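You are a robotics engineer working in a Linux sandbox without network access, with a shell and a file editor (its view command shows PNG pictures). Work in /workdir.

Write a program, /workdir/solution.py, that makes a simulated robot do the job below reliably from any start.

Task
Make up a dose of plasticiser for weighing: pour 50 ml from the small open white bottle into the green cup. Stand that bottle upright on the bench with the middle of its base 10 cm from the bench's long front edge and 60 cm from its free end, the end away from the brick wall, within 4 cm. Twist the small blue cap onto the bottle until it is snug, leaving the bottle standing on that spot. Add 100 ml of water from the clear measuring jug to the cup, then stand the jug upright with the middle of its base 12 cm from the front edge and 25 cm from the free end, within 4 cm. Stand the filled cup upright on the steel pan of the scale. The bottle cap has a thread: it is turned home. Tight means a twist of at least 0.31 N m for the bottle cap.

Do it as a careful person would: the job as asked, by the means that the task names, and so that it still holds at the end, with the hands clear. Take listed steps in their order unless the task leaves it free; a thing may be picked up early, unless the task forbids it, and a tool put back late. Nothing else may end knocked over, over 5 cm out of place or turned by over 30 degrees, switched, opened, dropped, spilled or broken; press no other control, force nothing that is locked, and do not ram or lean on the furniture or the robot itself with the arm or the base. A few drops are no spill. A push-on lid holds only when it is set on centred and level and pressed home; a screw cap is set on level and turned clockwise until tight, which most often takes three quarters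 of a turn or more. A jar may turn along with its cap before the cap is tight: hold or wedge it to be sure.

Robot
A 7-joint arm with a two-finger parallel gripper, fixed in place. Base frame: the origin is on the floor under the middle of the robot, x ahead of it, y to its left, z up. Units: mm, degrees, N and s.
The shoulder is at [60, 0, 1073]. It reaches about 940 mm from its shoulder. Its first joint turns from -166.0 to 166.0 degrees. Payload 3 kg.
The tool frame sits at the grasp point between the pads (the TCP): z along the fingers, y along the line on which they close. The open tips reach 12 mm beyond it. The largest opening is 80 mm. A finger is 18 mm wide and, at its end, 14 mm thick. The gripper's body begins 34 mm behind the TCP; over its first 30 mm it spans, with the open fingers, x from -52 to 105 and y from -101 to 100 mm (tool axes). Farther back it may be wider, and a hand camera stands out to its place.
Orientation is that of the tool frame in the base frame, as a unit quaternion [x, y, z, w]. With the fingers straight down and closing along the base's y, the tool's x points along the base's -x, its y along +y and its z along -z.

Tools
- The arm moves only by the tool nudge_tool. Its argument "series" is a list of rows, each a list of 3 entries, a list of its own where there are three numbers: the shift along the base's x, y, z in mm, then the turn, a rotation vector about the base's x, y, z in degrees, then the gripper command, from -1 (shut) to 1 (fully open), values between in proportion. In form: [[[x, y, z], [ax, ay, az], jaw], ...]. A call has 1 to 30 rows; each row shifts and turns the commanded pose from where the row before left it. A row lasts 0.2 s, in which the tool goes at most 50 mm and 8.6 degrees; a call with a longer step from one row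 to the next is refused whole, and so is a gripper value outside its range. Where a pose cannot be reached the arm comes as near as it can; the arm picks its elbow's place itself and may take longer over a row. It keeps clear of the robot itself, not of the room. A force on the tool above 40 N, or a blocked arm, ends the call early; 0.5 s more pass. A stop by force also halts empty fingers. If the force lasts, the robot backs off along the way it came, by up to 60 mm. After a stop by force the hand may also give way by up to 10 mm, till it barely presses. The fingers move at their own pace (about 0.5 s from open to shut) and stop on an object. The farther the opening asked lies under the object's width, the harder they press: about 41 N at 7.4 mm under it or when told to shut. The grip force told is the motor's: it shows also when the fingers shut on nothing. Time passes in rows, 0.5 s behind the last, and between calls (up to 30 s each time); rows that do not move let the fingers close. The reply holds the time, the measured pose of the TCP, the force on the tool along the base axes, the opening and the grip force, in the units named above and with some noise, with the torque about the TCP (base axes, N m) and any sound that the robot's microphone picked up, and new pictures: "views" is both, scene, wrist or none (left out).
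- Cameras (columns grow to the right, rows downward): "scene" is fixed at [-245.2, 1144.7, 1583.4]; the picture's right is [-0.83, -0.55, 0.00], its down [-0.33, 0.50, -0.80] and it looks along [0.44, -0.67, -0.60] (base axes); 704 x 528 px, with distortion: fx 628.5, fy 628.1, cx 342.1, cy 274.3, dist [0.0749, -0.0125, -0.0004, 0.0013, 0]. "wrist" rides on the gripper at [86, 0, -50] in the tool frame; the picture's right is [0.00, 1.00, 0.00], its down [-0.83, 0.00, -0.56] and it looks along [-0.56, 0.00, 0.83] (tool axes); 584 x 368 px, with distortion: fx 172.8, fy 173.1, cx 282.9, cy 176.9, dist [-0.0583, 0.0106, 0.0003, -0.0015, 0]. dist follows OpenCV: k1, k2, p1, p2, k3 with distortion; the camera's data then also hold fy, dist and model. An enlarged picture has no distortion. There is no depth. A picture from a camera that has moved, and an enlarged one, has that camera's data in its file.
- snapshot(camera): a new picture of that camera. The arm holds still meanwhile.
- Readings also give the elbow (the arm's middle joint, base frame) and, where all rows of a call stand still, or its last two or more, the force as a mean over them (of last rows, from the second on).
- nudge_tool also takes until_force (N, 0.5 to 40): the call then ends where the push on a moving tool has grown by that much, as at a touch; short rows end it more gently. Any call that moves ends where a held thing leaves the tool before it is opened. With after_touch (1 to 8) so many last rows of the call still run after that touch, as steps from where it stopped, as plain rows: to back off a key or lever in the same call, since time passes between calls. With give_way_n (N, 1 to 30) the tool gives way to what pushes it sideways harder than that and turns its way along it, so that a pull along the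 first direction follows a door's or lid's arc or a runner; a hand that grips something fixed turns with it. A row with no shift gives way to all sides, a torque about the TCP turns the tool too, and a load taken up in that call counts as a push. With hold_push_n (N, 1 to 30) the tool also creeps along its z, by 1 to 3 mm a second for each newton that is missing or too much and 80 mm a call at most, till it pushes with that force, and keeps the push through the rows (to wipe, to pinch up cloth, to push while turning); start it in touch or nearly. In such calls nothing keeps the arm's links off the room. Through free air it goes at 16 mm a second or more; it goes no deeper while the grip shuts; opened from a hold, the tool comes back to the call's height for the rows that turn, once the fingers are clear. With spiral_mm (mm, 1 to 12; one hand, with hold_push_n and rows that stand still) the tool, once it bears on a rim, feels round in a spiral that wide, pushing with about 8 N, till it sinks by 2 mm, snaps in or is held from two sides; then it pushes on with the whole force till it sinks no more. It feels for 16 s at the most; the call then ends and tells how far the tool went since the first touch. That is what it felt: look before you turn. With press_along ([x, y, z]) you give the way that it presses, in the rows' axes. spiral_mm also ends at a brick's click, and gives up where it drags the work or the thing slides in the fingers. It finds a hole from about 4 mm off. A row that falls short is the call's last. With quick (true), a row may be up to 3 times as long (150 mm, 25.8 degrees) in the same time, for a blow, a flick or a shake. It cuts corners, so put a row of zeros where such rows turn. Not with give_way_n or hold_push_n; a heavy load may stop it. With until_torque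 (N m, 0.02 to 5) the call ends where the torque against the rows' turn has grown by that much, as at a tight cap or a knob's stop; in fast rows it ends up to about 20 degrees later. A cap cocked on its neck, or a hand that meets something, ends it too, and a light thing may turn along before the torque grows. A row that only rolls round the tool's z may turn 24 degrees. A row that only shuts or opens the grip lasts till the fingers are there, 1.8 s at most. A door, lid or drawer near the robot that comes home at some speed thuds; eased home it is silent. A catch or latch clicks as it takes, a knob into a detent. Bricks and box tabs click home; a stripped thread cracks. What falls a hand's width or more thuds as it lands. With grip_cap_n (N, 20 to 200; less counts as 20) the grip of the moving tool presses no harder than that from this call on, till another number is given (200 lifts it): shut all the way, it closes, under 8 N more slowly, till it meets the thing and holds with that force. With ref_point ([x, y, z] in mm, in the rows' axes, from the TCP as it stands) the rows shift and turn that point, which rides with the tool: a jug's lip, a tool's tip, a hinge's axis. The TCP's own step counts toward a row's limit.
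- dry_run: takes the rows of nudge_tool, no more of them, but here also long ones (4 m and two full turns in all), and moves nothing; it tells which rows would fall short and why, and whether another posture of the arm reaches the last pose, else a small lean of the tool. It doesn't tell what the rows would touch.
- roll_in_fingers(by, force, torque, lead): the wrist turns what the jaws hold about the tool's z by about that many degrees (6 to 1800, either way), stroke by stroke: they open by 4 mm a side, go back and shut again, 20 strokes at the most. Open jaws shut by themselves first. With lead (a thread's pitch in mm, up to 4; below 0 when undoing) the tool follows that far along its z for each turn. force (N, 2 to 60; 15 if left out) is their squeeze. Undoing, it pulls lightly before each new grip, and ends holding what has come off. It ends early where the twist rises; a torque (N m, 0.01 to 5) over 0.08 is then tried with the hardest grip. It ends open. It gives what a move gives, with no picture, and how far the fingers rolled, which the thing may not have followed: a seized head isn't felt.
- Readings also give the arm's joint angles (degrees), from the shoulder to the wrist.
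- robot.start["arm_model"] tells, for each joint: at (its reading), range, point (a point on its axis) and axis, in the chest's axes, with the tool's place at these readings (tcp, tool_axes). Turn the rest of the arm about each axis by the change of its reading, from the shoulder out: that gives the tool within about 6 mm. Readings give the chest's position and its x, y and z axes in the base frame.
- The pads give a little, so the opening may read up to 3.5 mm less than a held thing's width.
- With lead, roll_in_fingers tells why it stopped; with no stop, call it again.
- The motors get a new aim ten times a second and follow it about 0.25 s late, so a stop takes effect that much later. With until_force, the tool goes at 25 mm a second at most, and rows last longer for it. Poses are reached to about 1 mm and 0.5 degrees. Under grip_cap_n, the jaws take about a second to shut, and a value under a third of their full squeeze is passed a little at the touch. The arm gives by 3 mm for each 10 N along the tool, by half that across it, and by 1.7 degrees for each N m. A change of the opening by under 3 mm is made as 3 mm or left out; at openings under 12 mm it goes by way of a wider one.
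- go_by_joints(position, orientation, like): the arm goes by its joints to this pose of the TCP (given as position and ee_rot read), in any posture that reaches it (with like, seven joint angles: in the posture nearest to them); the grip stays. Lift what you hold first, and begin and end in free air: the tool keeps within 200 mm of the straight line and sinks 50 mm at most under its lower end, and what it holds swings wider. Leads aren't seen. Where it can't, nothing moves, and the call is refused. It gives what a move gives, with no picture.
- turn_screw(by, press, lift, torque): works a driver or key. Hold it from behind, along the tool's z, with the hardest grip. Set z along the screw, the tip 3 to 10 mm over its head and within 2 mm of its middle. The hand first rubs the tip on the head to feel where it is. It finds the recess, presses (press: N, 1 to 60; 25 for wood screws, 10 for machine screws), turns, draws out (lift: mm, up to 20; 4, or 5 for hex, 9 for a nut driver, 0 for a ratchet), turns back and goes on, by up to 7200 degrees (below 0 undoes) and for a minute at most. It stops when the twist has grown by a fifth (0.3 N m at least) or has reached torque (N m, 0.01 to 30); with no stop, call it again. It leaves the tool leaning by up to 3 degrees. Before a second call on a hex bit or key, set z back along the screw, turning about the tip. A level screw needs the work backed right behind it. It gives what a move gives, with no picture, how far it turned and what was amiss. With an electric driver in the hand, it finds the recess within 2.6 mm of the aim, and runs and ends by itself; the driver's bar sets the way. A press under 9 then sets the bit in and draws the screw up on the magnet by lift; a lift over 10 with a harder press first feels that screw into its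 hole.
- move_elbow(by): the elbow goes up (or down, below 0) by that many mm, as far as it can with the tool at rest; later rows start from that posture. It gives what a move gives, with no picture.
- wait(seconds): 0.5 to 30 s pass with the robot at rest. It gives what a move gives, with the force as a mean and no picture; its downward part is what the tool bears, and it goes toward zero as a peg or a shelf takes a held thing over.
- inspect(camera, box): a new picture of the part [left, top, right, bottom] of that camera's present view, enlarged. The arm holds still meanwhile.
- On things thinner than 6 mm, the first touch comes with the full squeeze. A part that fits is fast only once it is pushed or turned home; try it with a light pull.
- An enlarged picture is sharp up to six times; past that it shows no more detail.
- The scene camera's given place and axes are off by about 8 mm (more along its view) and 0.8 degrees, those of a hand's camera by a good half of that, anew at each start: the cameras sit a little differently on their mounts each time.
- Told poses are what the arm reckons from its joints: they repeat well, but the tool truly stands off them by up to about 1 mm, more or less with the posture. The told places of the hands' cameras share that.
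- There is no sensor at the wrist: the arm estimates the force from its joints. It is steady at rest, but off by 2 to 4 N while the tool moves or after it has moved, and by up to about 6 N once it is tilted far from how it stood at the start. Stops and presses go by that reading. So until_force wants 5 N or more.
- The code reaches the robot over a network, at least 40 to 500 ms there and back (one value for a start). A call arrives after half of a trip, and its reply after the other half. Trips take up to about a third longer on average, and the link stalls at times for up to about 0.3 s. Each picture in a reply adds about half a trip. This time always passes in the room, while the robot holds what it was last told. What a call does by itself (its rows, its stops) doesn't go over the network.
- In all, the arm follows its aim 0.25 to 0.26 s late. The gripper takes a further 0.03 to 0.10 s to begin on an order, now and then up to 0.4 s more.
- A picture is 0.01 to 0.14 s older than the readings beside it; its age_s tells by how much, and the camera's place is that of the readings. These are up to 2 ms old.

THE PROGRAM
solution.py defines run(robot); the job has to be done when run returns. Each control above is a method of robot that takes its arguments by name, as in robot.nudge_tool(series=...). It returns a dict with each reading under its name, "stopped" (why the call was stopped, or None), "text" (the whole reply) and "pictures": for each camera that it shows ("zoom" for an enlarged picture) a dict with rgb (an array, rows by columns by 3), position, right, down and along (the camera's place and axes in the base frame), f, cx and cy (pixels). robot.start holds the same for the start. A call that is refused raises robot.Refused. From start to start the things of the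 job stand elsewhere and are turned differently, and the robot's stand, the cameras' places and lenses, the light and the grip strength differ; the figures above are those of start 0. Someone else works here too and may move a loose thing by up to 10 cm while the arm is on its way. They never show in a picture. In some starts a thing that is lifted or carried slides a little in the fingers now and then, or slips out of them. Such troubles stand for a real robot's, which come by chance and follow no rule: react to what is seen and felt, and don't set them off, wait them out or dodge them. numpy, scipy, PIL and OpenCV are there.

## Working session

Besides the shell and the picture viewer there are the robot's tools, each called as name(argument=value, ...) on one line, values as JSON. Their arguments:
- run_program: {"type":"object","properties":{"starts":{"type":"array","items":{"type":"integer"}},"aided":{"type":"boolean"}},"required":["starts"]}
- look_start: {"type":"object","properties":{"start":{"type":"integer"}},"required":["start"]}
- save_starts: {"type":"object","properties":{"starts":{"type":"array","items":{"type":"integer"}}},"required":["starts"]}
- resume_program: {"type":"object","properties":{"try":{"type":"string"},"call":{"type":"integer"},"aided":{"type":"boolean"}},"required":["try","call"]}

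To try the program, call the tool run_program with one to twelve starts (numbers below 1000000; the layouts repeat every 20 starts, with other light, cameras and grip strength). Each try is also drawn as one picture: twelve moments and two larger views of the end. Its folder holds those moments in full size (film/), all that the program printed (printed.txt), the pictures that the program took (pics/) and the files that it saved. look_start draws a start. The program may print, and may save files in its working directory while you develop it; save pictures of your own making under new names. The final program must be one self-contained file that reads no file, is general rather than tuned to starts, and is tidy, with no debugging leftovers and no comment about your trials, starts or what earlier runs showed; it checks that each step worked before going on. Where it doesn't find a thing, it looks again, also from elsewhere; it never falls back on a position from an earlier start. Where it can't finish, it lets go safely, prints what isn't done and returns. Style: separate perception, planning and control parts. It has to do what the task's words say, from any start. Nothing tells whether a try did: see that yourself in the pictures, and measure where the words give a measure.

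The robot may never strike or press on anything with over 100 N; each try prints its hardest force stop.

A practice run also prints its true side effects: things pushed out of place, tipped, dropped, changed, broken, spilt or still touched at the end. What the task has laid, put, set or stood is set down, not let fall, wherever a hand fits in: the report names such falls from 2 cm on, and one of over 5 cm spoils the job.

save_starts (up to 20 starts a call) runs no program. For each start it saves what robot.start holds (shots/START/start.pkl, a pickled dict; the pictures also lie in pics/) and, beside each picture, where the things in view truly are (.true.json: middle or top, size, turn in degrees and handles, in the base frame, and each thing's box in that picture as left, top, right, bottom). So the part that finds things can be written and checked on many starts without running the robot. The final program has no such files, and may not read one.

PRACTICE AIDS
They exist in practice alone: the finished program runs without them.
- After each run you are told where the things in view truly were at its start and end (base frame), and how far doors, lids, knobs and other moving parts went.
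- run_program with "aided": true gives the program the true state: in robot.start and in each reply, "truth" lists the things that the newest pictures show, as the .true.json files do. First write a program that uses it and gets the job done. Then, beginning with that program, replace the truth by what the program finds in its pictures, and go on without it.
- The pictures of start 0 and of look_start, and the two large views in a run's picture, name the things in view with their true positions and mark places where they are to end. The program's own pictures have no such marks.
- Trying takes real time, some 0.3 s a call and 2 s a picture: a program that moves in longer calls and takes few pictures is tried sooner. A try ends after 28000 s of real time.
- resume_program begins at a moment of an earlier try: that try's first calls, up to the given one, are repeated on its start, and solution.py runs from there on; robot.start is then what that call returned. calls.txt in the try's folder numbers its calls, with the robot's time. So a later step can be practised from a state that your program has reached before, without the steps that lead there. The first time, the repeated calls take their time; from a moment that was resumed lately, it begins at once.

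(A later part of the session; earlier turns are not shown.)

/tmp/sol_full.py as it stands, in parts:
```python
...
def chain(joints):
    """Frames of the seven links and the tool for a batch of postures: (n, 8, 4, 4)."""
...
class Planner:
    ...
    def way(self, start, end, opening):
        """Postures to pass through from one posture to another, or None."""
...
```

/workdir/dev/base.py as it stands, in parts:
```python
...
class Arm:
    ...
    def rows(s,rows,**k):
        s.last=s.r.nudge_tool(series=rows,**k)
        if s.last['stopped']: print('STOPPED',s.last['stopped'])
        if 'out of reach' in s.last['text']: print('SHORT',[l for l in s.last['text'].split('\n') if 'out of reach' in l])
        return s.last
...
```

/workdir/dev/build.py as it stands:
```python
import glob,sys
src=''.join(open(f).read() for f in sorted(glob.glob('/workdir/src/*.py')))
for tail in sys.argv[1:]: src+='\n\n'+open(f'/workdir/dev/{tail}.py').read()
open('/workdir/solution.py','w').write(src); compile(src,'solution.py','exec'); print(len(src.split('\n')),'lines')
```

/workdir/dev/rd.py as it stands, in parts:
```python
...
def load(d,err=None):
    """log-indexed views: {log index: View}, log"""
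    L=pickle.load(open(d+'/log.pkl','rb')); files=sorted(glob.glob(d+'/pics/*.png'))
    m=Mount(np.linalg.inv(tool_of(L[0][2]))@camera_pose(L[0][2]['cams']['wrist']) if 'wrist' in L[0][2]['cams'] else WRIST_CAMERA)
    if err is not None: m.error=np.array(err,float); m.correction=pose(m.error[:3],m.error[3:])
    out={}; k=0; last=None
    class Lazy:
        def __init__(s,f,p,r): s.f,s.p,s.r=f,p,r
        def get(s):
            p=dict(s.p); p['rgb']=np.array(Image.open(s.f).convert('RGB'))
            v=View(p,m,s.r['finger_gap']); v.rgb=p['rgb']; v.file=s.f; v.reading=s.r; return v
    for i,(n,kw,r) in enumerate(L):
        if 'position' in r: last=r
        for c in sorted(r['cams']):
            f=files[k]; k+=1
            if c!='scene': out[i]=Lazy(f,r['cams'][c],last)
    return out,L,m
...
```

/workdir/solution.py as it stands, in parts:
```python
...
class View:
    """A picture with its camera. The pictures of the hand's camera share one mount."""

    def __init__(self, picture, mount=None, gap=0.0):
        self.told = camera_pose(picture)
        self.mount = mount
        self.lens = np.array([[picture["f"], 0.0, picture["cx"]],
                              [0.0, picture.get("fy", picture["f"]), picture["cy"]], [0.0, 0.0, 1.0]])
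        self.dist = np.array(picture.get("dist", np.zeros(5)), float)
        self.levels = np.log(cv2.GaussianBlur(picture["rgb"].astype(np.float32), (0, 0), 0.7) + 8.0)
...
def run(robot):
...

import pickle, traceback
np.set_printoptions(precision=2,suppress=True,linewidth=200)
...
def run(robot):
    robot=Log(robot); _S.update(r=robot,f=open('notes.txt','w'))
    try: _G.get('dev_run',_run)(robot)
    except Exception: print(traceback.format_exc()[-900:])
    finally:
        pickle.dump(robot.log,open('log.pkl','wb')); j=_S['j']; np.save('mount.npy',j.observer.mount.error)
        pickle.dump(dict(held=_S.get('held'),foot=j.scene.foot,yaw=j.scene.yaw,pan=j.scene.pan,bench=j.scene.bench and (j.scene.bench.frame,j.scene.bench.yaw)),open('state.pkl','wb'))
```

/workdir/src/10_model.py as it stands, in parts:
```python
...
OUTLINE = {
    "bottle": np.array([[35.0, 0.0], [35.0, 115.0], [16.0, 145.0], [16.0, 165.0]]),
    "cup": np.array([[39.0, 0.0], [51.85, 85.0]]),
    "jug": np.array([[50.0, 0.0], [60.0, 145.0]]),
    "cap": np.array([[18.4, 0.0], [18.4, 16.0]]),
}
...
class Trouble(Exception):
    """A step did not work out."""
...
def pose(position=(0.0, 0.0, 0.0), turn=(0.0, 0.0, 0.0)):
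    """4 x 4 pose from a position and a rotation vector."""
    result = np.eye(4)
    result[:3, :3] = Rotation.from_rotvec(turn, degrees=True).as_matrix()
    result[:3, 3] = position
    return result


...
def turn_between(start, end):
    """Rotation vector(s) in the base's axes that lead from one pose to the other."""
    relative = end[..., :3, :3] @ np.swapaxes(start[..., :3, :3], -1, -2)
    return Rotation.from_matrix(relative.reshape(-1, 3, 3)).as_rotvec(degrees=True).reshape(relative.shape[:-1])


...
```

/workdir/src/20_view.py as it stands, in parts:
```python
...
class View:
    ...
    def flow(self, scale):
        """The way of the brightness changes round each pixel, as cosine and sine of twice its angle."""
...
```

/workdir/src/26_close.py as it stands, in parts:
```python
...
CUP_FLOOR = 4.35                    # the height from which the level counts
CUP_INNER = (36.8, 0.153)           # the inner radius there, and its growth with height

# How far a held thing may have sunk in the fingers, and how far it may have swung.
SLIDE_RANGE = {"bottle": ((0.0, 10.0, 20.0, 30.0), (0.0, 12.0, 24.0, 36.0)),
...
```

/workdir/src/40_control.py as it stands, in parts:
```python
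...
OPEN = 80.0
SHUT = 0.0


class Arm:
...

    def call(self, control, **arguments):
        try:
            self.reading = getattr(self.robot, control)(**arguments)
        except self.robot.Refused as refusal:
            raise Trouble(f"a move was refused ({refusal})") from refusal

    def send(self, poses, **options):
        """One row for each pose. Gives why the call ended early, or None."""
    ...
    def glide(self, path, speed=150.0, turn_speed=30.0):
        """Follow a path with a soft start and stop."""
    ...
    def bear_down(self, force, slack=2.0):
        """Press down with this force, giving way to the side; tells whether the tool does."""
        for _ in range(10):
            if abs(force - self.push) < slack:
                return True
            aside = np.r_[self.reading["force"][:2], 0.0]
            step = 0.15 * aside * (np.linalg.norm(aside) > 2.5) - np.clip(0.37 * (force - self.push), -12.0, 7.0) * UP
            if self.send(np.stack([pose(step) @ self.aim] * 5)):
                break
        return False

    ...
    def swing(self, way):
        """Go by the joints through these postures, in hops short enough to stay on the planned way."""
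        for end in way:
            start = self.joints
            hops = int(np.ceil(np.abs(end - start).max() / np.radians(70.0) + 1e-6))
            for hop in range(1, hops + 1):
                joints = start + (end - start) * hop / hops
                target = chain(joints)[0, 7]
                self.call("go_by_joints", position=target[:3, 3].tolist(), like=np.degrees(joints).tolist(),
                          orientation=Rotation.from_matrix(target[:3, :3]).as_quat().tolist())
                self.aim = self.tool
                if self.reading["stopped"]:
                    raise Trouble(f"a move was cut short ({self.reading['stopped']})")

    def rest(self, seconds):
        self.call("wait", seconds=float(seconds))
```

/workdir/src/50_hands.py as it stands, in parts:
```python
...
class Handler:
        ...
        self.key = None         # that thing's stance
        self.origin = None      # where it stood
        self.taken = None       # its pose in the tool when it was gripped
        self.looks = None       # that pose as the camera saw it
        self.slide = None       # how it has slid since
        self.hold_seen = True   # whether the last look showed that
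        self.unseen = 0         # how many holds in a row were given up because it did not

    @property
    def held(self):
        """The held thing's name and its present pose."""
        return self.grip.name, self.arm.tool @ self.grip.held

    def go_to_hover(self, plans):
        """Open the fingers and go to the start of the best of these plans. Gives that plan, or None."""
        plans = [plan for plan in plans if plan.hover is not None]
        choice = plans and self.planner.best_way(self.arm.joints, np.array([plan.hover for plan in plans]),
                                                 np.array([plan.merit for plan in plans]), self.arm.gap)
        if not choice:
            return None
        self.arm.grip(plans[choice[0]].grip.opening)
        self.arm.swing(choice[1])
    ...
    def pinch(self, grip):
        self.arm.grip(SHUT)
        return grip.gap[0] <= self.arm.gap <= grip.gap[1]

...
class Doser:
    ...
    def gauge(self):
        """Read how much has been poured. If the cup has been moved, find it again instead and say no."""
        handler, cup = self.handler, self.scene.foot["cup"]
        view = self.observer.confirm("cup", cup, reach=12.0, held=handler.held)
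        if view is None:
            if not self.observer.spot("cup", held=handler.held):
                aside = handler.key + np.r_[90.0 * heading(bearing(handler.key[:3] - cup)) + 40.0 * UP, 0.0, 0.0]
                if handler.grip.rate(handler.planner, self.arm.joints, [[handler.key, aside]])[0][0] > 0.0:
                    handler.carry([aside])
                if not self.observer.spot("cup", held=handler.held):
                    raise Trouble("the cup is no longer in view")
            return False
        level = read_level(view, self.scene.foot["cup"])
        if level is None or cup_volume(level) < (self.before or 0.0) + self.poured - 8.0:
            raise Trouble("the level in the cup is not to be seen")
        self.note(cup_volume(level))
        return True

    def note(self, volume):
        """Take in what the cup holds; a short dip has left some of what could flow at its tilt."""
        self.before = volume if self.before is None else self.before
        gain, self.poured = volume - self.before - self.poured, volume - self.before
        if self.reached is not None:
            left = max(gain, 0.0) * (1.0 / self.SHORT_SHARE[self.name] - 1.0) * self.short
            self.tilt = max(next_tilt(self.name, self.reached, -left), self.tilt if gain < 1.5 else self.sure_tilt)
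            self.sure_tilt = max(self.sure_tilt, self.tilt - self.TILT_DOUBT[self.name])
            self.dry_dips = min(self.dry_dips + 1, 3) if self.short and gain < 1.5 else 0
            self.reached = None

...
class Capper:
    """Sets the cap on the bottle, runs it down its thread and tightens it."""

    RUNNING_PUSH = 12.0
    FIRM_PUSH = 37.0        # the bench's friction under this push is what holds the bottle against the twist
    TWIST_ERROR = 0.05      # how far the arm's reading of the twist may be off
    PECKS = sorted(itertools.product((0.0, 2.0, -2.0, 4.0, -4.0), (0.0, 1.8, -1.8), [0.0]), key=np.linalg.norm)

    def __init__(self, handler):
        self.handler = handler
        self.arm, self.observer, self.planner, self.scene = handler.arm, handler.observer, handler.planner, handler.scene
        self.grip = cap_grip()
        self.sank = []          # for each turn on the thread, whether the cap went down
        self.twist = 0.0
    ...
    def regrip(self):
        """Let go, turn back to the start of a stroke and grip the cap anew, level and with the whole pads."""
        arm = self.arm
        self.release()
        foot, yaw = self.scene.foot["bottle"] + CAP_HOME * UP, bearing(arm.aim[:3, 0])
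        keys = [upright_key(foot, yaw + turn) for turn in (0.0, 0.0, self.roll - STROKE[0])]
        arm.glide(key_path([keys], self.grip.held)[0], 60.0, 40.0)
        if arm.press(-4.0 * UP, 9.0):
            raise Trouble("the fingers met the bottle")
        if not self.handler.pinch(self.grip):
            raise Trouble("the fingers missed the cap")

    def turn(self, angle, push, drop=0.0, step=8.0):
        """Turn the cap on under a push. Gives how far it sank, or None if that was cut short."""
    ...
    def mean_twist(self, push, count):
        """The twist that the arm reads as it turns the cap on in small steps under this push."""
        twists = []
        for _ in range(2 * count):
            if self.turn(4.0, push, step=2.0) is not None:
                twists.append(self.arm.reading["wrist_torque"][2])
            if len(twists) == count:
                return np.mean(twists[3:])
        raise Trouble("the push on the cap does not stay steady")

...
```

```bash
cd /workdir; cat > /tmp/tw.py <<'EOF'
import sys,glob,pickle,os; sys.path.insert(0,'/workdir/dev')
import numpy as np
from scipy.spatial.transform import Rotation as R
for d in sorted(glob.glob('/workdir/runs/0[23]*_start*')):
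    if not os.path.exists(d+'/log.pkl'): continue
    L=pickle.load(open(d+'/log.pkl','rb'))
    aim=None; rows=[]
    for n,kw,r in L:
        if 'ee_rot' not in r: continue
        m=R.from_quat(r['ee_rot'])
        if n!='nudge_tool' or r.get('stopped') or aim is None:
            if n in('go_by_joints','start','nudge_tool') : aim=m
            continue
        for row in kw['series']: aim=R.from_rotvec(row[1],degrees=True)*aim
        tz=sum(row[1][2] for row in kw['series'])
        if abs(tz+4)<0.05 and len(kw['series'])==2:
            rows.append((r['force'][2],r['wrist_torque'][2],(m*aim.inv()).as_rotvec(degrees=True)[2],r['gripper_force']))
    if len(rows)<10: continue
    a=np.array(rows); i=a[:,0]<5; f=a[:,0]>28
    if i.sum()<3 or f.sum()<3: continue
    print(d[-12:],'grip',a[0,3],'n',i.sum(),f.sum(),'idle T %.3f defl %.3f±%.3f'%(a[i,1].mean(),np.median(a[i,2]),a[i,2].std()),'| firm F %.1f T %.3f defl %.3f±%.3f'%(a[f,0].mean(),a[f,1][3:].mean(),np.median(a[f,2][3:]),a[f,2][3:].std()), '| dT %.3f dDefl/1.7 %.3f'%(a[f,1][3:].mean()-a[i,1].mean(),(np.median(a[f,2][3:])-np.median(a[i,2]))/1.7))
EOF
python3 /tmp/tw.py; python3 - <<'EOF'
import pickle
L=pickle.load(open('/workdir/runs/032_start74/log.pkl','rb'))
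print(L[220][1],L[220][2])
EOF
```

```text
/027_start21 grip 32.9 n 14 18 idle T 0.056 defl 0.076±0.163 | firm F 36.2 T 0.435 defl 0.758±0.115 | dT 0.379 dDefl/1.7 0.401
/030_start30 grip 36.8 n 14 18 idle T 0.076 defl -0.061±0.100 | firm F 36.2 T 0.435 defl 0.579±0.128 | dT 0.360 dDefl/1.7 0.377
/030_start42 grip 25.3 n 14 18 idle T 0.035 defl -0.160±0.114 | firm F 37.8 T 0.351 defl 0.626±0.118 | dT 0.316 dDefl/1.7 0.462
/030_start43 grip 39.3 n 14 18 idle T 0.020 defl 0.179±0.126 | firm F 34.8 T 0.340 defl 0.782±0.123 | dT 0.320 dDefl/1.7 0.355
/030_start44 grip 25.3 n 14 18 idle T 0.022 defl 0.113±0.153 | firm F 37.3 T 0.355 defl 0.729±0.140 | dT 0.333 dDefl/1.7 0.363
/030_start48 grip 29.3 n 14 18 idle T 0.090 defl 0.366±0.124 | firm F 36.3 T 0.438 defl 0.936±0.141 | dT 0.348 dDefl/1.7 0.335
/031_start48 grip 29.2 n 14 18 idle T 0.032 defl -0.092±0.135 | firm F 34.0 T 0.403 defl 0.561±0.116 | dT 0.371 dDefl/1.7 0.384
/031_start51 grip 43.9 n 14 18 idle T -0.001 defl 0.019±0.147 | firm F 36.4 T 0.420 defl 0.593±0.157 | dT 0.421 dDefl/1.7 0.338
/031_start52 grip 24.8 n 14 18 idle T -0.029 defl -0.136±0.121 | firm F 36.0 T 0.327 defl 0.532±0.145 | dT 0.356 dDefl/1.7 0.393
/031_start53 grip 38.7 n 14 18 idle T -0.024 defl 0.253±0.141 | firm F 35.7 T 0.295 defl 0.841±0.061 | dT 0.318 dDefl/1.7 0.346
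/032_start60 grip 34.7 n 14 18 idle T -0.151 defl -0.091±0.091 | firm F 36.4 T 0.249 defl 0.482±0.138 | dT 0.401 dDefl/1.7 0.337
/032_start67 grip 35.9 n 28 43 idle T 0.002 defl -0.040±0.267 | firm F 35.1 T 0.283 defl 0.785±0.168 | dT 0.281 dDefl/1.7 0.485
/032_start69 grip 20.8 n 14 18 idle T 0.009 defl 0.021±0.149 | firm F 35.3 T 0.321 defl 0.680±0.162 | dT 0.312 dDefl/1.7 0.388
/032_start74 grip 24.2 n 28 90 idle T 0.040 defl 0.155±0.111 | firm F 36.2 T 0.313 defl 0.773±0.156 | dT 0.273 dDefl/1.7 0.364
{'series': [[[0.0, 0.0, 0.0], [0.0, 0.0, -2.0], -1.0], [[0.0, 0.0, 0.0], [0.0, 0.0, -2.0], -1.0]]} {'stopped': None, 'text': "t: 453.4\nposition: [386.6, 413.4, 1010.3]\nee_rot: [0.935, -0.354, 0.001, -0.006]\nforce: [-1.8, -0.5, 36.7]\nwrist_torque: [-0.38, -0.22, 0.25]\nfinger_gap: 37.4\ngripper_force: 24.3\njoint angles: [23.8, 0.4, 27.9, 127.8, -0.1, 51.2, -86.9]\nelbow: [113.0, 66.1, 1387.8]\njoints allow a turn about the tool's z of: [200.0, -120.0]\nchest position: [-0.4, -0.6, 1072.9]\nchest axes: [[1.0, 0.0, 0.0005], [0.0, 1.0, 0.0005], [-0.0005, -0.0005, 1.0]]", 't': 453.4, 'position': [386.6, 413.4, 1010.3], 'ee_rot': [0.935, -0.354, 0.001, -0.006], 'force': [-1.8, -0.5, 36.7], 'wrist_torque': [-0.38, -0.22, 0.25], 'finger_gap': 37.4, 'gripper_force': 24.3, 'joint angles': [23.8, 0.4, 27.9, 127.8, -0.1, 51.2, -86.9], 'elbow': [113.0, 66.1, 1387.8], "joints allow a turn about the tool's z of": [200.0, -120.0], 'chest position': [-0.4, -0.6, 1072.9], 'chest axes': [[1.0, 0.0, 0.0005], [0.0, 1.0, 0.0005], [-0.0005, -0.0005, 1.0]], 'cams': {}}
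```

```bash
cd /workdir; cat dev/showlog.py; python3 dev/showlog.py runs/032_start67 183 196 | cut -c1-200; python3 dev/showlog.py runs/032_start67 288 312 | cut -c1-220
```

```text
import pickle,sys,numpy as np
L=pickle.load(open(sys.argv[1]+'/log.pkl','rb')); a=int(sys.argv[2]) if len(sys.argv)>2 else 0; b=int(sys.argv[3]) if len(sys.argv)>3 else len(L)
for i,(n,k,r) in enumerate(L):
    if a<=i<b:
        s=k.get('series'); kk={x:y for x,y in k.items() if x not in('series','position','orientation','like')}
        print(i,n,(len(s),np.sum([x[0] for x in s],0).round(1).tolist(),np.sum([x[1] for x in s],0).round(0).tolist()) if s else '',kk,r.get('t'),r.get('position'),r.get('force'),r.get('wrist_torque'),r.get('finger_gap'),(r.get('stopped') or '')[:40])
183 nudge_tool (2, [0.0, 0.0, 0.0], [0.0, 0.0, -4.0]) {} 346.1 [439.1, 397.1, 1010.8] [2.1, 2.1, -1.0] [-0.27, 0.35, 0.09] 36.8 
184 nudge_tool (2, [0.0, 0.0, 0.0], [0.0, 0.0, -4.0]) {} 347.1 [439.0, 397.2, 1010.8] [3.0, -0.9, -0.4] [0.09, 0.4, 0.02] 36.8 
185 nudge_tool (5, [0.4, -0.1, -7.0], [0.0, 0.0, 0.0]) {} 348.7 [439.6, 397.7, 1010.9] [-0.7, -3.8, 14.5] [-0.11, 0.52, 0.1] 36.8 
186 nudge_tool (5, [-0.1, -0.6, -7.0], [0.0, 0.0, 0.0]) {} 350.3 [439.5, 397.5, 1010.7] [-2.7, -4.0, 29.1] [-0.12, 0.53, 0.01] 36.8 
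187 nudge_tool (5, [-0.4, -0.6, -2.9], [0.0, 0.0, 0.0]) {} 351.8 [439.7, 397.7, 1010.3] [-2.6, -2.8, 33.8] [-0.04, 0.5, 0.07] 36.8 
188 nudge_tool (5, [-0.4, -0.4, -1.2], [0.0, 0.0, 0.0]) {} 353.4 [439.8, 397.8, 1010.3] [-2.6, -2.8, 35.7] [-0.04, 0.49, 0.06] 36.8 
189 nudge_tool (5, [-0.4, -0.4, -0.5], [0.0, 0.0, 0.0]) {} 354.5 [440.7, 397.8, 1010.5] [2.5, 1.5, 0.6] [-0.09, 0.24, -0.02] 36.8 stopped in row 3: the force on the tool 
190 nudge_tool (1, [0.0, 0.0, 2.5], [0.0, 0.0, 0.0]) {} 355.2 [440.0, 398.7, 1011.3] [2.2, 0.9, -4.7] [-0.03, 0.29, 0.0] 36.8 
191 nudge_tool (2, [0.0, 0.0, 0.0], [0.0, 0.0, 0.0]) {} 356.4 [440.3, 397.6, 1012.5] [1.0, 1.6, -1.8] [-0.2, 0.09, -0.04] 57.8 
192 nudge_tool (10, [-1.7, -0.6, 2.5], [-1.0, 1.0, 56.0]) {} 359.0 [438.6, 397.3, 1014.8] [2.7, 1.8, -1.9] [-0.21, 0.38, -0.07] 57.8 
193 nudge_tool (2, [0.0, 0.0, -4.0], [0.0, 0.0, 0.0]) {'until_force': 9.0} 360.0 [438.5, 397.5, 1010.8] [1.6, 1.2, -1.4] [-0.15, 0.21, 0.06] 57.8 
194 nudge_tool (2, [0.0, 0.0, 0.0], [0.0, 0.0, 0.0]) {} 361.1 [438.4, 397.6, 1010.7] [-1.0, 0.7, -1.1] [-0.08, -0.05, 0.0] 36.5 
195 nudge_tool (5, [0.0, 0.0, -7.0], [0.0, 0.0, 0.0]) {} 362.7 [438.5, 398.8, 1010.6] [-0.8, 0.1, 12.8] [-0.24, 0.27, -0.03] 36.5 
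288 nudge_tool (2, [0.0, 0.0, 0.0], [0.0, 0.0, -4.0]) {} 475.7 [440.6, 399.8, 1009.5] [1.6, 0.8, 30.3] [-0.46, -0.15, 0.34] 36.5 
289 nudge_tool (5, [0.0, 0.0, -2.5], [0.0, 0.0, 0.0]) {} 477.3 [440.7, 399.9, 1009.5] [0.1, -0.3, 36.4] [-0.51, -0.09, 0.22] 36.5 
290 nudge_tool (2, [0.0, 0.0, 0.0], [0.0, 0.0, -4.0]) {} 478.3 [440.7, 399.7, 1009.3] [3.8, 0.3, 37.8] [-0.4, 0.16, 0.4] 36.5 
291 nudge_tool (2, [0.0, 0.0, 0.0], [0.0, 0.0, -4.0]) {} 479.2 [441.9, 400.3, 1009.3] [0.0, 0.5, 1.4] [-0.11, -0.02, 0.03] 36.5 stopped in row 2: the force on the tool 
292 nudge_tool (1, [0.0, 0.0, 2.5], [0.0, 0.0, 0.0]) {} 480.7 [441.9, 400.1, 1011.9] [2.1, 0.8, -2.7] [-0.13, 0.34, 0.02] 36.5 
293 nudge_tool (2, [0.0, 0.0, 0.0], [0.0, 0.0, 0.0]) {} 482.7 [441.1, 400.5, 1011.6] [1.1, 1.2, -0.5] [-0.09, 0.12, 0.0] 57.8 
294 nudge_tool (13, [-1.2, -0.6, 3.7], [-0.0, 1.0, 81.0]) {} 485.9 [440.2, 399.5, 1014.6] [1.1, 1.1, -1.1] [-0.14, 0.19, -0.03] 57.5 
295 nudge_tool (2, [0.0, 0.0, -4.0], [0.0, 0.0, 0.0]) {'until_force': 9.0} 486.8 [440.3, 399.7, 1011.1] [1.7, -0.3, -0.9] [-0.04, 0.22, -0.02] 57.5 
296 nudge_tool (2, [0.0, 0.0, 0.0], [0.0, 0.0, 0.0]) {} 488.0 [440.4, 399.6, 1011.2] [2.3, -0.7, -1.4] [0.01, 0.29, -0.03] 35.1 
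297 nudge_tool (5, [0.0, 0.0, -7.0], [0.0, 0.0, 0.0]) {} 489.6 [441.1, 399.5, 1011.0] [0.2, -3.6, 13.8] [0.09, 0.14, -0.08] 34.9 
298 nudge_tool (5, [0.0, -0.5, -7.0], [0.0, 0.0, 0.0]) {} 491.1 [440.2, 399.5, 1006.9] [-2.1, -3.3, 17.4] [0.0, 0.06, 0.01] 31.3 
299 nudge_tool (5, [-0.3, -0.5, -7.0], [0.0, 0.0, 0.0]) {} 492.1 [439.4, 398.4, 989.6] [2.1, 3.0, -1.2] [-0.27, 0.24, 0.01] 0.0 stopped in row 3: the held thing left th
300 nudge_tool (1, [0.0, 0.0, 2.5], [0.0, 0.0, 0.0]) {} 492.9 [439.5, 398.3, 991.7] [0.8, 0.6, -3.2] [-0.06, 0.18, -0.01] 0.0 
301 nudge_tool (2, [0.0, 0.0, 0.0], [0.0, 0.0, 0.0]) {} 494.2 [439.5, 398.3, 991.7] [0.8, 0.6, -3.1] [-0.05, 0.19, -0.02] 57.8 
302 nudge_tool (4, [1.3, 1.3, 23.4], [-0.0, 0.0, 0.0]) {} 495.6 [440.4, 399.3, 1016.0] [1.1, -1.7, -1.6] [0.21, 0.11, -0.07] 57.8 
303 nudge_tool (2, [0.0, 0.0, -4.0], [0.0, 0.0, 0.0]) {'until_force': 9.0} 496.6 [440.5, 399.5, 1011.9] [1.0, 1.1, -0.6] [-0.15, 0.02, -0.07] 57.8 
304 nudge_tool (2, [0.0, 0.0, 0.0], [0.0, 0.0, 0.0]) {} 497.8 [440.5, 399.5, 1011.9] [1.0, 1.1, -0.6] [-0.15, 0.03, -0.06] 0.0 
305 nudge_tool (1, [-0.2, -0.2, 2.9], [0.0, 0.0, 0.0]) {} 498.5 [440.6, 399.4, 1015.1] [2.2, 0.9, -2.0] [-0.12, 0.23, 0.0] 0.0 
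306 nudge_tool (2, [0.0, 0.0, 0.0], [0.0, 0.0, 0.0]) {} 499.9 [440.6, 399.4, 1015.0] [2.3, 0.9, -2.1] [-0.11, 0.23, -0.02] 58.0 
307 nudge_tool (7, [0.0, 0.0, 90.0], [0.0, 0.0, 0.0]) {} 501.9 [440.3, 399.1, 1104.4] [2.9, 0.6, -2.2] [0.04, 0.36, -0.09] 58.0 
308 nudge_tool (7, [-0.1, -0.2, 70.0], [0.0, 0.0, 0.0]) {} 503.9 [440.4, 398.9, 1173.9] [1.9, 1.3, -2.3] [-0.15, 0.22, -0.03] 58.0 
309 go_by_joints  {} 506.0 [447.2, 389.7, 1158.1] [3.6, 1.1, 0.4] [-0.1, 0.46, 0.04] 58.0 
310 go_by_joints  {} 508.0 [454.5, 382.5, 1146.3] [1.5, 1.2, -1.9] [-0.11, 0.38, 0.12] 58.0 
311 go_by_joints  {} 510.1 [462.7, 377.1, 1136.6] [3.2, -0.2, -1.9] [0.03, 0.38, 0.18] 58.0 
```

```bash
cd /workdir; for d in runs/03[012]_*; do echo -n "${d#runs/} "; grep -E "^[0-9]+ twist" $d/notes.txt | awk '{print $NF}' | uniq | tr '\n' ' '; echo -n " stops: "; grep -c "STOP.*force" $d/notes.txt; done; grep -n "refused" -B3 -A3 runs/032_start69/calls.txt | head; python3 dev/showlog.py runs/032_start69 0 32 | cut -c1-120
```

```text
030_start30 37.2 36.8 36.5  stops: 0
030_start42 36.7 37.1 36.7  stops: 0
030_start43 36.7 37.1  stops: 0
030_start44 36.9 37.2 36.7  stops: 2
030_start48 37.4 37.2 36.6 36.8  stops: 0
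031_start48 37.2 36.8 36.6  stops: 0
031_start51 36.9 36.5  stops: 0
031_start52 36.7 36.9 36.7 37.0 37.2 37.1 37.0  stops: 0
031_start53 37.2 37.0 37.2 36.5  stops: 0
032_start60 37.4 37.0 36.6  stops: 0
032_start67 37.4 37.0 36.8 36.5 36.8 36.5 35.1 36.5 37.2  stops: 8
032_start69 37.4 36.7 37.2  stops: 0
032_start74 37.1 37.4 36.7 37.1 36.7  stops: 1
0 start  {} 0.0 [30.4, 540.8, 1256.4] [0.0, 0.0, 0.0] [0.0, 0.0, 0.0] 80.1 
1 go_by_joints  {} 2.2 [166.5, 497.5, 1209.2] [-0.5, 0.5, -0.2] [-0.34, -0.22, 0.13] 80.1 
2 go_by_joints  {} 4.0 [271.4, 424.6, 1180.1] [0.6, 0.6, -1.4] [-0.24, 0.03, 0.2] 80.1 
3 snapshot  {'camera': 'wrist'} None None None None None 
4 inspect  {'camera': 'wrist', 'box': [234, 135, 332, 212]} None None None None None 
5 inspect  {'camera': 'wrist', 'box': [140, 88, 432, 272]} None None None None None 
6 snapshot  {'camera': 'wrist'} None None None None None 
7 go_by_joints  {} 8.9 [-48.5, 428.6, 1150.1] [1.5, 1.3, -0.3] [-0.19, 0.07, -0.14] 80.1 
8 inspect  {'camera': 'wrist', 'box': [140, 88, 432, 272]} None None None None None 
9 snapshot  {'camera': 'wrist'} None None None None None 
10 inspect  {'camera': 'wrist', 'box': [137, 64, 305, 233]} None None None None None 
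11 nudge_tool (7, [-20.1, 34.0, 57.8], [0.0, 0.0, 0.0]) {} 15.8 [-68.4, 463.0, 1208.0] [0.7, 0.0, -1.5] [-0.14, -0.08, -
12 go_by_joints  {} 18.4 [76.6, 437.4, 1270.6] [0.2, 1.3, -1.0] [-0.24, -0.03, -0.1] 80.1 
13 go_by_joints  {} 20.6 [214.8, 375.0, 1276.7] [-1.0, -0.2, -0.7] [-0.14, -0.03, -0.14] 80.1 
14 go_by_joints  {} 22.8 [231.4, 354.5, 1180.5] [0.8, 0.0, 0.6] [-0.19, 0.27, 0.12] 80.1 
15 inspect  {'camera': 'wrist', 'box': [230, 143, 327, 220]} None None None None None 
16 snapshot  {'camera': 'wrist'} None None None None None 
17 inspect  {'camera': 'wrist', 'box': [226, 137, 323, 214]} None None None None None 
18 inspect  {'camera': 'wrist', 'box': [226, 134, 323, 211]} None None None None None 
19 inspect  {'camera': 'wrist', 'box': [231, 137, 328, 214]} None None None None None 
20 go_by_joints  {} 27.5 [215.8, 372.4, 1167.3] [0.8, -1.7, -0.7] [0.01, 0.08, 0.0] 80.1 
21 go_by_joints  {} 29.4 [197.9, 387.7, 1180.1] [1.4, -0.5, -0.5] [-0.05, 0.14, -0.11] 80.1 
22 inspect  {'camera': 'wrist', 'box': [235, 145, 333, 222]} None None None None None 
23 snapshot  {'camera': 'wrist'} None None None None None 
24 inspect  {'camera': 'wrist', 'box': [230, 143, 327, 220]} None None None None None 
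25 inspect  {'camera': 'wrist', 'box': [227, 141, 325, 218]} None None None None None 
26 inspect  {'camera': 'wrist', 'box': [233, 139, 330, 217]} None None None None None 
27 go_by_joints  {} 34.7 [130.0, 374.5, 1158.7] [1.3, -0.8, -0.5] [0.09, 0.14, 0.04] 80.1 
28 go_by_joints  {} 37.0 [53.9, 382.4, 1159.2] [1.6, -1.8, -0.6] [0.16, 0.13, 0.11] 80.1 
29 go_by_joints  {} 39.4 [-11.9, 414.4, 1180.3] [0.0, -1.0, -1.8] [-0.11, 0.03, 0.17] 80.1 
30 inspect  {'camera': 'wrist', 'box': [222, 270, 320, 358]} None None None None None 
31 snapshot  {'camera': 'wrist'} None None None None None 
```

```bash
cd /workdir; cat src/30_plan.py
```

```text
# ======================================================================================
# Planning
# ======================================================================================

LINKS = ((0, 333, 0), (0, 0, -90), (0, 316, 90), (82.5, 0, 90), (-82.5, 384, -90), (0, 0, 90), (88, 0, 90))
JOINT_SIGN = np.array([1, 1, 1, -1, 1, -1, 1.0])
JOINT_ZERO = np.radians([0, 0, 0, 0, 0, 180, 45])
JOINT_RANGE = np.radians([[-164, 164], [-99, 99], [-164, 164], [6, 174], [-164, 164], [-33, 179], [-209, 119]])
ARM_FOOT = np.array([60.0, 0.0, 740.0])
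STAND_POLE = np.array([-160.0, 170.0])
WRIST_TO_TCP = pose([0, 0, 207], [0, 0, 135])
WRIST_CAMERA = pose([86, 0, -50], [0, -34.3, 0]) @ pose(turn=[0, 0, 90])

# Balls (x, y, z, radius) that cover the arm, by the frame that carries them; frame 7 is the tool.
ARM_BALLS = {
    2: [[0, 0, -90, 65], [82, 45, 0, 62]],
    3: [[0, 0, 45, 62], [-82, 90, 0, 62]],
    4: [[0, 0, -220, 60], [0, 65, -140, 45], [0, 90, -70, 42], [0, 80, 0, 54], [0, 20, 0, 54]],
    5: [[0, 0, 0, 56], [88, 35, 0, 50], [88, -15, 0, 50]],
    6: [[0, 0, 75, 48], [45, 45, 82, 32]],
}
HAND_BALLS = np.array([[x, y, z, 22.0] for x in (-11, 11) for y in (-81, -40, 0, 40, 81) for z in (-55, -90)]
                      + [[86, 0, -55, 24], [52, 0, -78, 16], [-35, 0, -75, 20]], float)
FINGER_BALLS = np.array([[0, 7, 3, 10], [0, 10, -12, 11], [0, 15, -26, 13]], float)

GOOD_JOINT_MARGIN = 20.0
GOOD_CLEARANCE = 25.0
LEAST_SAFETY = 0.12


def chain(joints):
    """Frames of the seven links and the tool for a batch of postures: (n, 8, 4, 4)."""
    angles = np.atleast_2d(joints) * JOINT_SIGN + JOINT_ZERO
    frames = np.empty((len(angles), 8, 4, 4))
    frame = pose(ARM_FOOT)
    for index, (reach, rise, twist) in enumerate(LINKS):
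        ct, st = np.cos(np.radians(twist)), np.sin(np.radians(twist))
        c, s = np.cos(angles[:, index]), np.sin(angles[:, index])
        link = np.zeros((len(angles), 4, 4))
        link[:, 0, 0], link[:, 0, 1], link[:, 0, 3] = c, -s, reach
        link[:, 1, 0], link[:, 1, 1], link[:, 1, 2], link[:, 1, 3] = s * ct, c * ct, -st, -st * rise
        link[:, 2, 0], link[:, 2, 1], link[:, 2, 2], link[:, 2, 3] = s * st, c * st, ct, ct * rise
        link[:, 3, 3] = 1.0
        frame = frames[:, index] = frame @ link
    frames[:, 7] = frame @ WRIST_TO_TCP
    return frames


def step_toward(joints, targets, damping=1e-4):
    """One least-motion step of each posture toward its tool pose, and the miss before it."""
    frames = chain(joints)
    tool = frames[:, 7]
    axes = frames[:, :7, :3, 2] * JOINT_SIGN[:, None]
    levers = (tool[:, None, :3, 3] - frames[:, :7, :3, 3]) / 1000.0
    columns = np.concatenate([np.cross(axes, levers), axes], 2)
    miss = np.concatenate([(targets[..., :3, 3] - tool[:, :3, 3]) / 1000.0,
                           np.radians(turn_between(tool, targets))], 1)
    gram = np.swapaxes(columns, 1, 2) @ columns + damping * np.eye(6)
    step = (columns @ np.linalg.solve(gram, miss[..., None]))[..., 0]
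    step *= np.minimum(1.0, 0.5 / (np.abs(step).max(1, keepdims=True) + 1e-9))
    return joints + step, np.linalg.norm(miss, axis=1)


def joint_margin(joints):
    return np.degrees(np.minimum(joints - JOINT_RANGE[:, 0], JOINT_RANGE[:, 1] - joints).min(-1))


def postures(targets):
    """Different elbow-up postures that reach these tool poses: (index of the pose, joints)."""
    seeds = np.radians([[swing, 10, -swing, 110, roll, 70, 0] for swing in (-45, 0, 45) for roll in (-100, 0, 100)])
    index = np.repeat(np.arange(len(targets)), len(seeds))
    joints = np.tile(seeds, (len(targets), 1))
    offset = targets[index, :3, 3] - 207.0 * targets[index, :3, 2] - ARM_FOOT
    joints[:, 0] += np.arctan2(offset[:, 1], offset[:, 0])
    across = np.swapaxes(chain(joints)[:, 7, :3, :3], 1, 2) @ targets[index, :3, :3]
    joints[:, 6] += np.arctan2(across[:, 1, 0] - across[:, 0, 1], across[:, 0, 0] + across[:, 1, 1])
    for _ in range(25):
        joints, miss = step_toward(joints, targets[index], 1e-3)
    middle = JOINT_RANGE.mean(1)
    joints = middle + np.radians(wrap(np.degrees(joints - middle)))
    kept = []
    for i in np.flatnonzero((miss < 2e-3) & (joint_margin(joints) > 3.0) & (np.abs(joints[:, 2]) < 1.5)):
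        if all(index[i] != index[k] or np.abs(joints[i] - joints[k]).max() > 0.4 for k in kept[-len(seeds):]):
            kept.append(i)
    return index[kept], joints[kept]


def body_balls(name):
    """Balls that cover a thing, in its own frame."""
    outline = OUTLINE[name]
    balls = []
    for height in np.linspace(12.0, max(HEIGHT[name] - 12.0, 12.0), max(1, int(HEIGHT[name] / 35))):
        radius = np.interp(height, outline[:, 1], outline[:, 0])
        balls += [[x, y, height, 14.0] for x, y, _ in circle(radius - 12.0, 8)]
    if name == "jug":
        balls += [[-96.0, 0, height, 12.0] for height in (37, 70, 100, 128)] + [[JUG_SPOUT - 10, 0, 137, 11.0]]
    return np.array(balls)


class Planner:
    """Rates tool paths by how the arm would follow them, and finds safe ways through free air."""

    def __init__(self, scene):
        self.scene = scene

    def without(self, name):
        """A planner for when this thing has left its place."""
        scene = copy.copy(self.scene)
        scene.foot = {other: foot for other, foot in scene.foot.items() if other != name}
        return Planner(scene)

    def distance(self, points, ignore=()):
        """Distance of points from the furniture, the clutter and the job's things."""
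        scene = self.scene
        result = np.hypot(*(points[..., :2] - STAND_POLE).T).T - 50.0
        if scene.bench is None:
            return np.minimum(result, points[..., 2] - BENCH_Z - 200.0)
        local = scene.bench.local(points)
        far = 1e4
        if scene.pan is None:
            boxes = [(-far, far, 250.0, far, 110.0), (-far, far, 450.0, far, 300.0), (-far, far, 640.0, far, 425.0)]
        else:
            u, v, _ = scene.bench.local(scene.pan)
            boxes = [(-far, far, v - 300, far, 60.0),            # the row of bricks and tools
                     (u - 130, u + 45, v - 297, far, 86.0),      # the brush in that row
                     (u - 165, u + 165, v - 205, far, 106.0),    # the scale
                     (u + 175, far, v - 90, far, 300.0),         # the pump and the control box
                     (-far, u - 180, v + 60, far, 275.0),        # the spray bottle
                     (-far, far, v + 115, far, 425.0)]           # the scale's display
        boxes.append((-far, -300.0, -far, far, far))             # the rack beyond the free end
        if "bench" not in ignore:
            boxes.append((0.0, far, 0.0, far, 0.0))
        for u0, u1, v0, v1, top in boxes:
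            du = np.maximum(np.maximum(u0 - local[..., 0], local[..., 0] - u1), 0.0)
            dv = np.maximum(np.maximum(v0 - local[..., 1], local[..., 1] - v1), 0.0)
            dz = np.maximum(local[..., 2] - top, 0.0)
            result = np.minimum(result, np.sqrt(du * du + dv * dv + dz * dz))
        for name, foot in scene.foot.items():
            if name in ignore:
                continue
            posts = [(foot, OUTLINE[name], HEIGHT[name] + (6.0 if name == "bottle" else 0.0))]
            if name == "jug":
                spout = heading(scene.yaw[name])
                posts += [(foot - 92.0 * spout, np.array([[13.0, 0.0]]), JUG_HANDLE_Z[1]),
                          (foot + 50.0 * spout, np.array([[0.0, 110.0], [21.0, 145.0]]), HEIGHT[name])]
            for centre, outline, top in posts:
                offset = points - centre
                side = np.hypot(offset[..., 0], offset[..., 1]) - np.interp(offset[..., 2], outline[:, 1], outline[:, 0])
                result = np.minimum(result, np.hypot(np.maximum(side, 0.0), np.maximum(offset[..., 2] - top, 0.0)))
        return result

    def clearance(self, joints, opening, load=None, touching=()):
        """Least room round the arm, hand and load; fingers and load may touch what is named."""
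        frames = chain(joints)

        def from_own_body(centres):
            offset = centres - ARM_FOOT
            return np.hypot(np.hypot(offset[..., 0], offset[..., 1]), np.maximum(offset[..., 2] - 350.0, 0.0)) - 115.0

        taken = tuple(name for name in touching if name != "bench" and load is None)
        fingers = FINGER_BALLS + [0.0, opening / 2, 0.0, 0.0]
        groups = [(frame, balls, ()) for frame, balls in ARM_BALLS.items()]
        groups += [(7, HAND_BALLS, taken), (7, np.vstack([fingers, fingers * [1, -1, 1, 1]]), touching)]
        if load is not None:
            groups.append((7, load, touching))
        room = np.full(len(frames), np.inf)
        for frame, balls, ignore in groups:
            balls = np.asarray(balls, float)
            centres = placed(balls[:, :3], frames[:, frame])
            distance = self.distance(centres, ignore)
            if frame >= 5:
                distance = np.minimum(distance, from_own_body(centres))
            room = np.minimum(room, (distance - balls[:, 3]).min(1))
        return room

    def follow(self, joints, paths, opening, load=None, touching=()):
        """Let each posture follow its path (n, steps, 4, 4). Gives safety (1 is ample), end joints, travel."""
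        joints = np.array(np.atleast_2d(joints))
        safety, travel = np.ones(len(joints)), np.zeros(len(joints))
        for step in range(paths.shape[1]):
            live = np.flatnonzero(safety > -1.0)
            if not len(live):
                break
            now = joints[live]
            for _ in range(3):
                now, miss = step_toward(now, paths[live, step])
            stride = np.degrees(np.abs(now - joints[live]).max(1))
            safety[live] = np.min([safety[live], joint_margin(now) / GOOD_JOINT_MARGIN,
                                   (np.degrees(now[:, 3]) - 30.0) / GOOD_JOINT_MARGIN,
                                   self.clearance(now, opening, load, touching) / GOOD_CLEARANCE,
                                   (40.0 - stride) / 20.0, np.where(miss < 4e-3, 1.0, -2.0)], axis=0)
            joints[live] = now
            travel[live] += stride
        return safety, joints, travel

    def sweep(self, start, ends, opening, load=None):
        """Safety of straight moves in joint space from one posture to each of several."""
        ends = np.atleast_2d(ends)
        shares = np.linspace(0.0, 1.0, 25)[1:, None, None]
        way = (start + shares * (ends - start)).reshape(-1, 7)
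        room = self.clearance(way, opening, load).reshape(len(shares), -1).min(0)
        return np.minimum(1.0, room / min(GOOD_CLEARANCE, max(self.clearance(start, opening, load)[0], 5.0)))

    def way(self, start, end, opening):
        """Postures to pass through from one posture to another, or None."""
        if self.sweep(start, end, opening)[0] > 0.95:
            return [end]
        vias = np.array([(1 - share) * start + share * end for share in (0.25, 0.5, 0.75)
                         for _ in range(6)])
        vias[:, 1] -= np.radians(np.tile([10, 20, 30, 10, 20, 0], 3))
        vias[:, 3] -= np.radians(np.tile([10, 20, 30, 30, 45, 20], 3))
        safety = np.minimum(self.sweep(start, vias, opening), self.sweep(end, vias, opening))
        safety[joint_margin(vias) < 3.0] = -1.0
        best = int(np.argmax(safety))
        return [vias[best], end] if safety[best] > 0.6 else None

    def best_way(self, start, ends, merits, opening):
        """Which of these postures to take, by their merit and the way there: (index, way) or None."""
        costs = np.degrees(np.abs(ends - start) * [1, 1, 1, 1, 1, 1, 0.3]).max(1) / 600.0
        for index in np.argsort(costs - merits)[:8]:
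            way = self.way(start, ends[index], opening) if merits[index] > LEAST_SAFETY else None
            if way is not None:
                return index, way
        return None

    def way_to_view(self, start, camera, target, opening, unlike=()):
        """A way to a posture with the hand's camera at one point and aimed at another, or None."""
        yaws = np.arange(0.0, 360.0, 20.0)
        index, ends = postures(np.array([view_pose(camera, target, yaw) for yaw in yaws]))
        if not len(index):
            return None
        merits = np.min([np.ones(len(ends)), joint_margin(ends) / GOOD_JOINT_MARGIN,
                         self.clearance(ends, opening) / GOOD_CLEARANCE], axis=0)
        for yaw in unlike:
            merits *= 1.0 - 0.3 * np.cos(np.radians(yaws[index] - yaw) / 2) ** 4
        choice = self.best_way(start, ends, merits, opening)
        return choice and choice[1]


def view_pose(camera, target, yaw):
    """The tool's pose that aims the hand's camera at a target, the picture's down being toward yaw."""
    return aimed_pose(camera, target - camera, heading(yaw)) @ pose(turn=[0, 0, -90]) @ np.linalg.inv(WRIST_CAMERA)


def key_path(keys, held, step=35.0, turn=9.0):
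    """Tool paths (n, steps, 4, 4) that take a held thing through key stances (n, keys, 5)."""
    keys = np.asarray(keys, float)
    pieces = []
    for index in range(keys.shape[1] - 1):
        change = keys[:, index + 1] - keys[:, index]
        count = max(np.linalg.norm(change[:, :3], axis=1).max() / step, np.abs(change[:, 3:]).max() / turn)
        shares = np.linspace(0.0, 1.0, int(np.ceil(count + 1e-6)) + 1)[1:, None]
        pieces.append(keys[:, index, None] + shares * change[:, None])
    return stance(np.concatenate(pieces, 1)) @ np.linalg.inv(held)


def load_balls(name, held):
    balls = body_balls(name)
    return np.column_stack([carried(held, balls[:, :3]), balls[:, 3]])
```

```bash
cd /workdir; cat > dev/replay.py <<'EOF'
"""Replay a run's logged replies into its own solution.py (or the current source)."""
import sys,glob,pickle,numpy as np
from PIL import Image
class Stop(BaseException): pass
class Replay:
    class Refused(Exception): pass
    def __init__(s,d,upto=10**9,check=True):
        s.L=pickle.load(open(d+'/log.pkl','rb')); files=sorted(glob.glob(d+'/pics/*.png')); s.files={}; k=0
        for i,(n,kw,r) in enumerate(s.L):
            for c in sorted(r['cams']): s.files[i,c]=files[k] if k<len(files) else None; k+=1
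        s.i=0; s.upto=upto; s.start=s.reply(0); s.check=check
    def reply(s,i):
        r=dict(s.L[i][2]); r['pictures']={c:dict(p,rgb=np.array(Image.open(s.files[i,c]).convert('RGB'))) for c,p in r['cams'].items()}; return r
    def __getattr__(s,n):
        def f(**k):
            if s.i+1>=min(s.upto,len(s.L)): s.last=(n,k); raise Stop()
            if s.L[s.i+1][0]!=n:
                print('refused at',s.i,n,k if n!='nudge_tool' else ''); raise s.Refused('replay')
            s.i+=1; return s.reply(s.i)
        return f
def source(d):
    t=open(d+'/solution.py').read(); return t[:t.index('import pickle, traceback')] if 'import pickle, traceback' in t else t
EOF
cat > /tmp/rp.py <<'EOF'
import sys; sys.path.insert(0,'/workdir/dev')
from replay import *
d='/workdir/runs/032_start69'
exec(source(d)); r=Replay(d,14)
try: run(r)
except Stop: pass
print(r.L[7][2]['joint angles'], r.L[7][2]['position'])
EOF
python3 /tmp/rp.py
```

```text
refused at 10 go_by_joints {'position': [-25.81321469320895, 587.8875968740665, 1344.317061850284], 'like': [90.7105245017843, -0.16138699912528556, 19.175254792114536, 87.21063208185048, -37.97253229272416, 82.75753069493202, -27.46257217165055], 'orientation': [0.8816858354269094, -0.33106712448778935, 0.18961184174970025, -0.27761843627400945]}
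Mishap: a move was refused (replay).
[80.6, 1.3, 27.7, 103.5, -7.8, 108.9, -12.0] [-48.5, 428.6, 1150.1]
```

```bash
cd /workdir; cat > /tmp/ed.py <<'EOF'
def sub(path, old, new, count=1):
    path='/workdir/'+path; s=open(path).read(); assert old in s, (path, old); open(path,'w').write(s.replace(old,new,count))
EOF
python3 - <<'EOF'
import sys; sys.path.insert(0,'/tmp')
from ed import sub
sub('src/40_control.py','''        for end in way:
            start = self.joints
            hops = int(np.ceil(np.abs(end - start).max() / np.radians(70.0) + 1e-6))
            for hop in range(1, hops + 1):
                joints = start + (end - start) * hop / hops
                target = chain(joints)[0, 7]
                self.call("go_by_joints", position=target[:3, 3].tolist(), like=np.degrees(joints).tolist(),
                          orientation=Rotation.from_matrix(target[:3, :3]).as_quat().tolist())
                self.aim = self.tool
                if self.reading["stopped"]:
                    raise Trouble(f"a move was cut short ({self.reading['stopped']})")
''','''        for end in way:
            hops = int(np.ceil(np.abs(end - self.joints).max() / np.radians(70.0) + 1e-6))
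            for joints in np.linspace(self.joints, end, hops + 1)[1:]:
                self.hop(joints)

    def hop(self, joints):
        """Go to a posture by the joints or, if that is refused, lead the tool along the same way."""
        path = chain(np.linspace(self.joints, joints, 13)[1:])[:, 7]
        try:
            self.call("go_by_joints", position=path[-1, :3, 3].tolist(), like=np.degrees(joints).tolist(),
                      orientation=Rotation.from_matrix(path[-1, :3, :3]).as_quat().tolist())
        except Trouble:
            self.glide(path)
            return
        self.aim = self.tool
        if self.reading["stopped"]:
            raise Trouble(f"a move was cut short ({self.reading['stopped']})")
''')
sub('src/40_control.py','''    def call(self, control''','''    @property
    def torque(self):
        """The twist on the tool about the vertical: the mean of the arm's estimate and of what its give shows."""
        return (self.reading["wrist_torque"][2] + turn_between(self.aim, self.tool)[2] / GIVE_TO_TWIST) / 2.0

    def call(self, control''')
sub('src/40_control.py','''SHUT = 0.0
''','''SHUT = 0.0
GIVE_TO_TWIST = 1.7                 # degrees for each N m
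''')
sub('src/40_control.py','''        """Press down with this force, giving way to the side; tells whether the tool does."""
        for _ in range(10):''','''        """Press down with this force, giving way to the side; tells whether the tool does with its hold kept."""
        gap = self.gap
        for _ in range(10):''')
sub('src/40_control.py','''            if self.send(np.stack([pose(step) @ self.aim] * 5)):''','''            if self.send(np.stack([pose(step) @ self.aim] * 5)) or self.gap < gap - 1.5:''')
sub('src/50_hands.py','twists.append(self.arm.reading["wrist_torque"][2])','twists.append(self.arm.torque)')
sub('src/50_hands.py','''        if not self.handler.pinch(self.grip):
            raise Trouble("the fingers missed the cap")
''','''        if not self.handler.pinch(self.grip) or arm.gap < 2.0 * OUTLINE["cap"][0, 0] - 0.9:
            raise Trouble("the fingers missed the cap's middle")
''')
sub('src/50_hands.py','''        """The twist that the arm reads as it turns the cap on in small steps under this push."""
        twists = []
        for _ in range(2 * count):
            if self.turn(4.0, push, step=2.0) is not None:
                twists.append(self.arm.torque)
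''','''        """The twist as the cap is turned on in small steps under this push, eased where the arm stops at it."""
        twists, least = [], 0.9 * push
        for _ in range(2 * count):
            if self.turn(4.0, push, step=2.0) is None:
                push = max(push - 0.8, least)
            else:
                twists.append(self.arm.torque)
''')
sub('src/50_hands.py','TWIST_ERROR = 0.05 ','TWIST_ERROR = 0.03 ')
sub('src/50_hands.py','(self.before or 0.0) + self.poured - 8.0:','(self.before or 0.0) + self.poured - 18.0:')
sub('src/50_hands.py','''        """Take in what the cup holds; a short dip has left some of what could flow at its tilt."""
        self.before = volume if self.before is None else self.before
        gain, self.poured = volume - self.before - self.poured, volume - self.before
''','''        """Take in what the cup holds, which cannot fall much; a short dip has left some of what could flow."""
        self.before = volume if self.before is None else self.before
        gain = max(volume - self.before - self.poured, -2.0)
        self.poured += gain
''')
EOF
python3 dev/build.py tail_log; grep -E "level|dip|SLID|STEP|Mishap" runs/032_start74/notes.txt | head -40 | tr '\n' ';'; echo; grep -E "level|dip|SLID|STEP|Mishap" runs/032_start67/notes.txt | head -50 | tr '\n' ';'
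```

```text
2292 lines
23 STEP None t 25.7;44 level 4.35 0.0;49 dip bottle 75.0 77.64 False;50 SLID;52 level 4.35 0.0;57 dip bottle 75.15 78.08 False;59 level 4.35 0.0;64 dip bottle 78.08 80.44 False;65 SLID;67 level 5.76 6.0;93 SLID;95 level 4.35 0.0;100 dip bottle 78.61 81.06 False;102 level 6.23 8.0;107 dip bottle 81.06 83.06 False;109 level 6.89 10.9;114 dip bottle 83.06 85.12 False;116 level 14.1 43.2;121 dip bottle 85.12 85.7 True;123 level 14.83 46.6;128 dip bottle 85.55 85.81 True;130 level 15.26 48.5;130 STEP 49 ml t 288.6;140 STEP 22 mm off t 310.4;378 STEP 0.34 N m, 18 mm off t 670.4;400 level 15.48 49.6;405 dip jug 54.0 57.5 False;407 level 15.58 50.1;412 dip jug 57.5 61.52 False;414 level 15.58 50.0;419 dip jug 61.52 65.8 False;421 level 21.67 79.1;426 dip jug 65.8 69.44 False;428 level 30.54 124.0;433 dip jug 69.44 70.39 False;435 level 32.37 133.7;440 dip jug 70.39 71.37 True;442 level 33.65 140.5;447 dip jug 71.27 72.05 True;449 level 34.95 147.4;
26 STEP None t 28.8;48 level 4.35 0.0;53 dip bottle 75.0 77.67 False;55 level 4.35 0.0;60 dip bottle 77.67 80.09 False;62 level 4.35 0.0;67 dip bottle 80.09 82.73 False;69 level 9.09 20.6;74 dip bottle 82.73 84.04 False;76 level 14.71 46.0;81 dip bottle 84.04 84.17 True;83 level 14.56 45.3;88 dip bottle 84.17 84.61 True;90 level 14.8 46.4;95 dip bottle 84.56 85.07 True;97 level 16.13 52.6;97 STEP 53 ml t 201.8;107 STEP 22 mm off t 221.1;402 STEP 0.35 N m, 17 mm off t 629.8;421 level 16.21 53.0;426 dip jug 54.0 57.65 False;428 level 16.19 52.9;433 dip jug 57.65 61.55 False;435 level 16.06 52.3;440 dip jug 61.55 66.39 False;442 level 28.37 112.7;447 dip jug 66.39 68.26 False;449 level 34.09 142.8;454 dip jug 68.26 68.77 True;456 level 34.64 145.8;461 dip jug 68.73 69.18 True;463 level 35.09 148.2;468 dip jug 69.15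 69.58 True;470 level 35.62 151.1;470 STEP 98 ml t 796.8;481 STEP 3 mm off t 818.5;506 STEP 42 mm from the pan's middle t 862.1;513 STEP bottle 17 mm off, jug 3 mm off t 872.0;
```

```bash
cd /workdir; python3 - <<'EOF'
import sys; sys.path.insert(0,'/tmp')
from ed import sub
sub('src/50_hands.py','''        self.before = volume if self.before is None else self.before
''','''        if self.before is None:
            self.before = volume if volume > LEAST_READABLE else 0.0
''')
sub('src/26_close.py','''CUP_INNER = (36.8, 0.153)           # the inner radius there, and its growth with height
''','''CUP_INNER = (36.8, 0.153)           # the inner radius there, and its growth with height
LEAST_READABLE = 10.0               # less does not cover the floor
''')
EOF
python3 dev/build.py tail_log
```

```text
2294 lines
```

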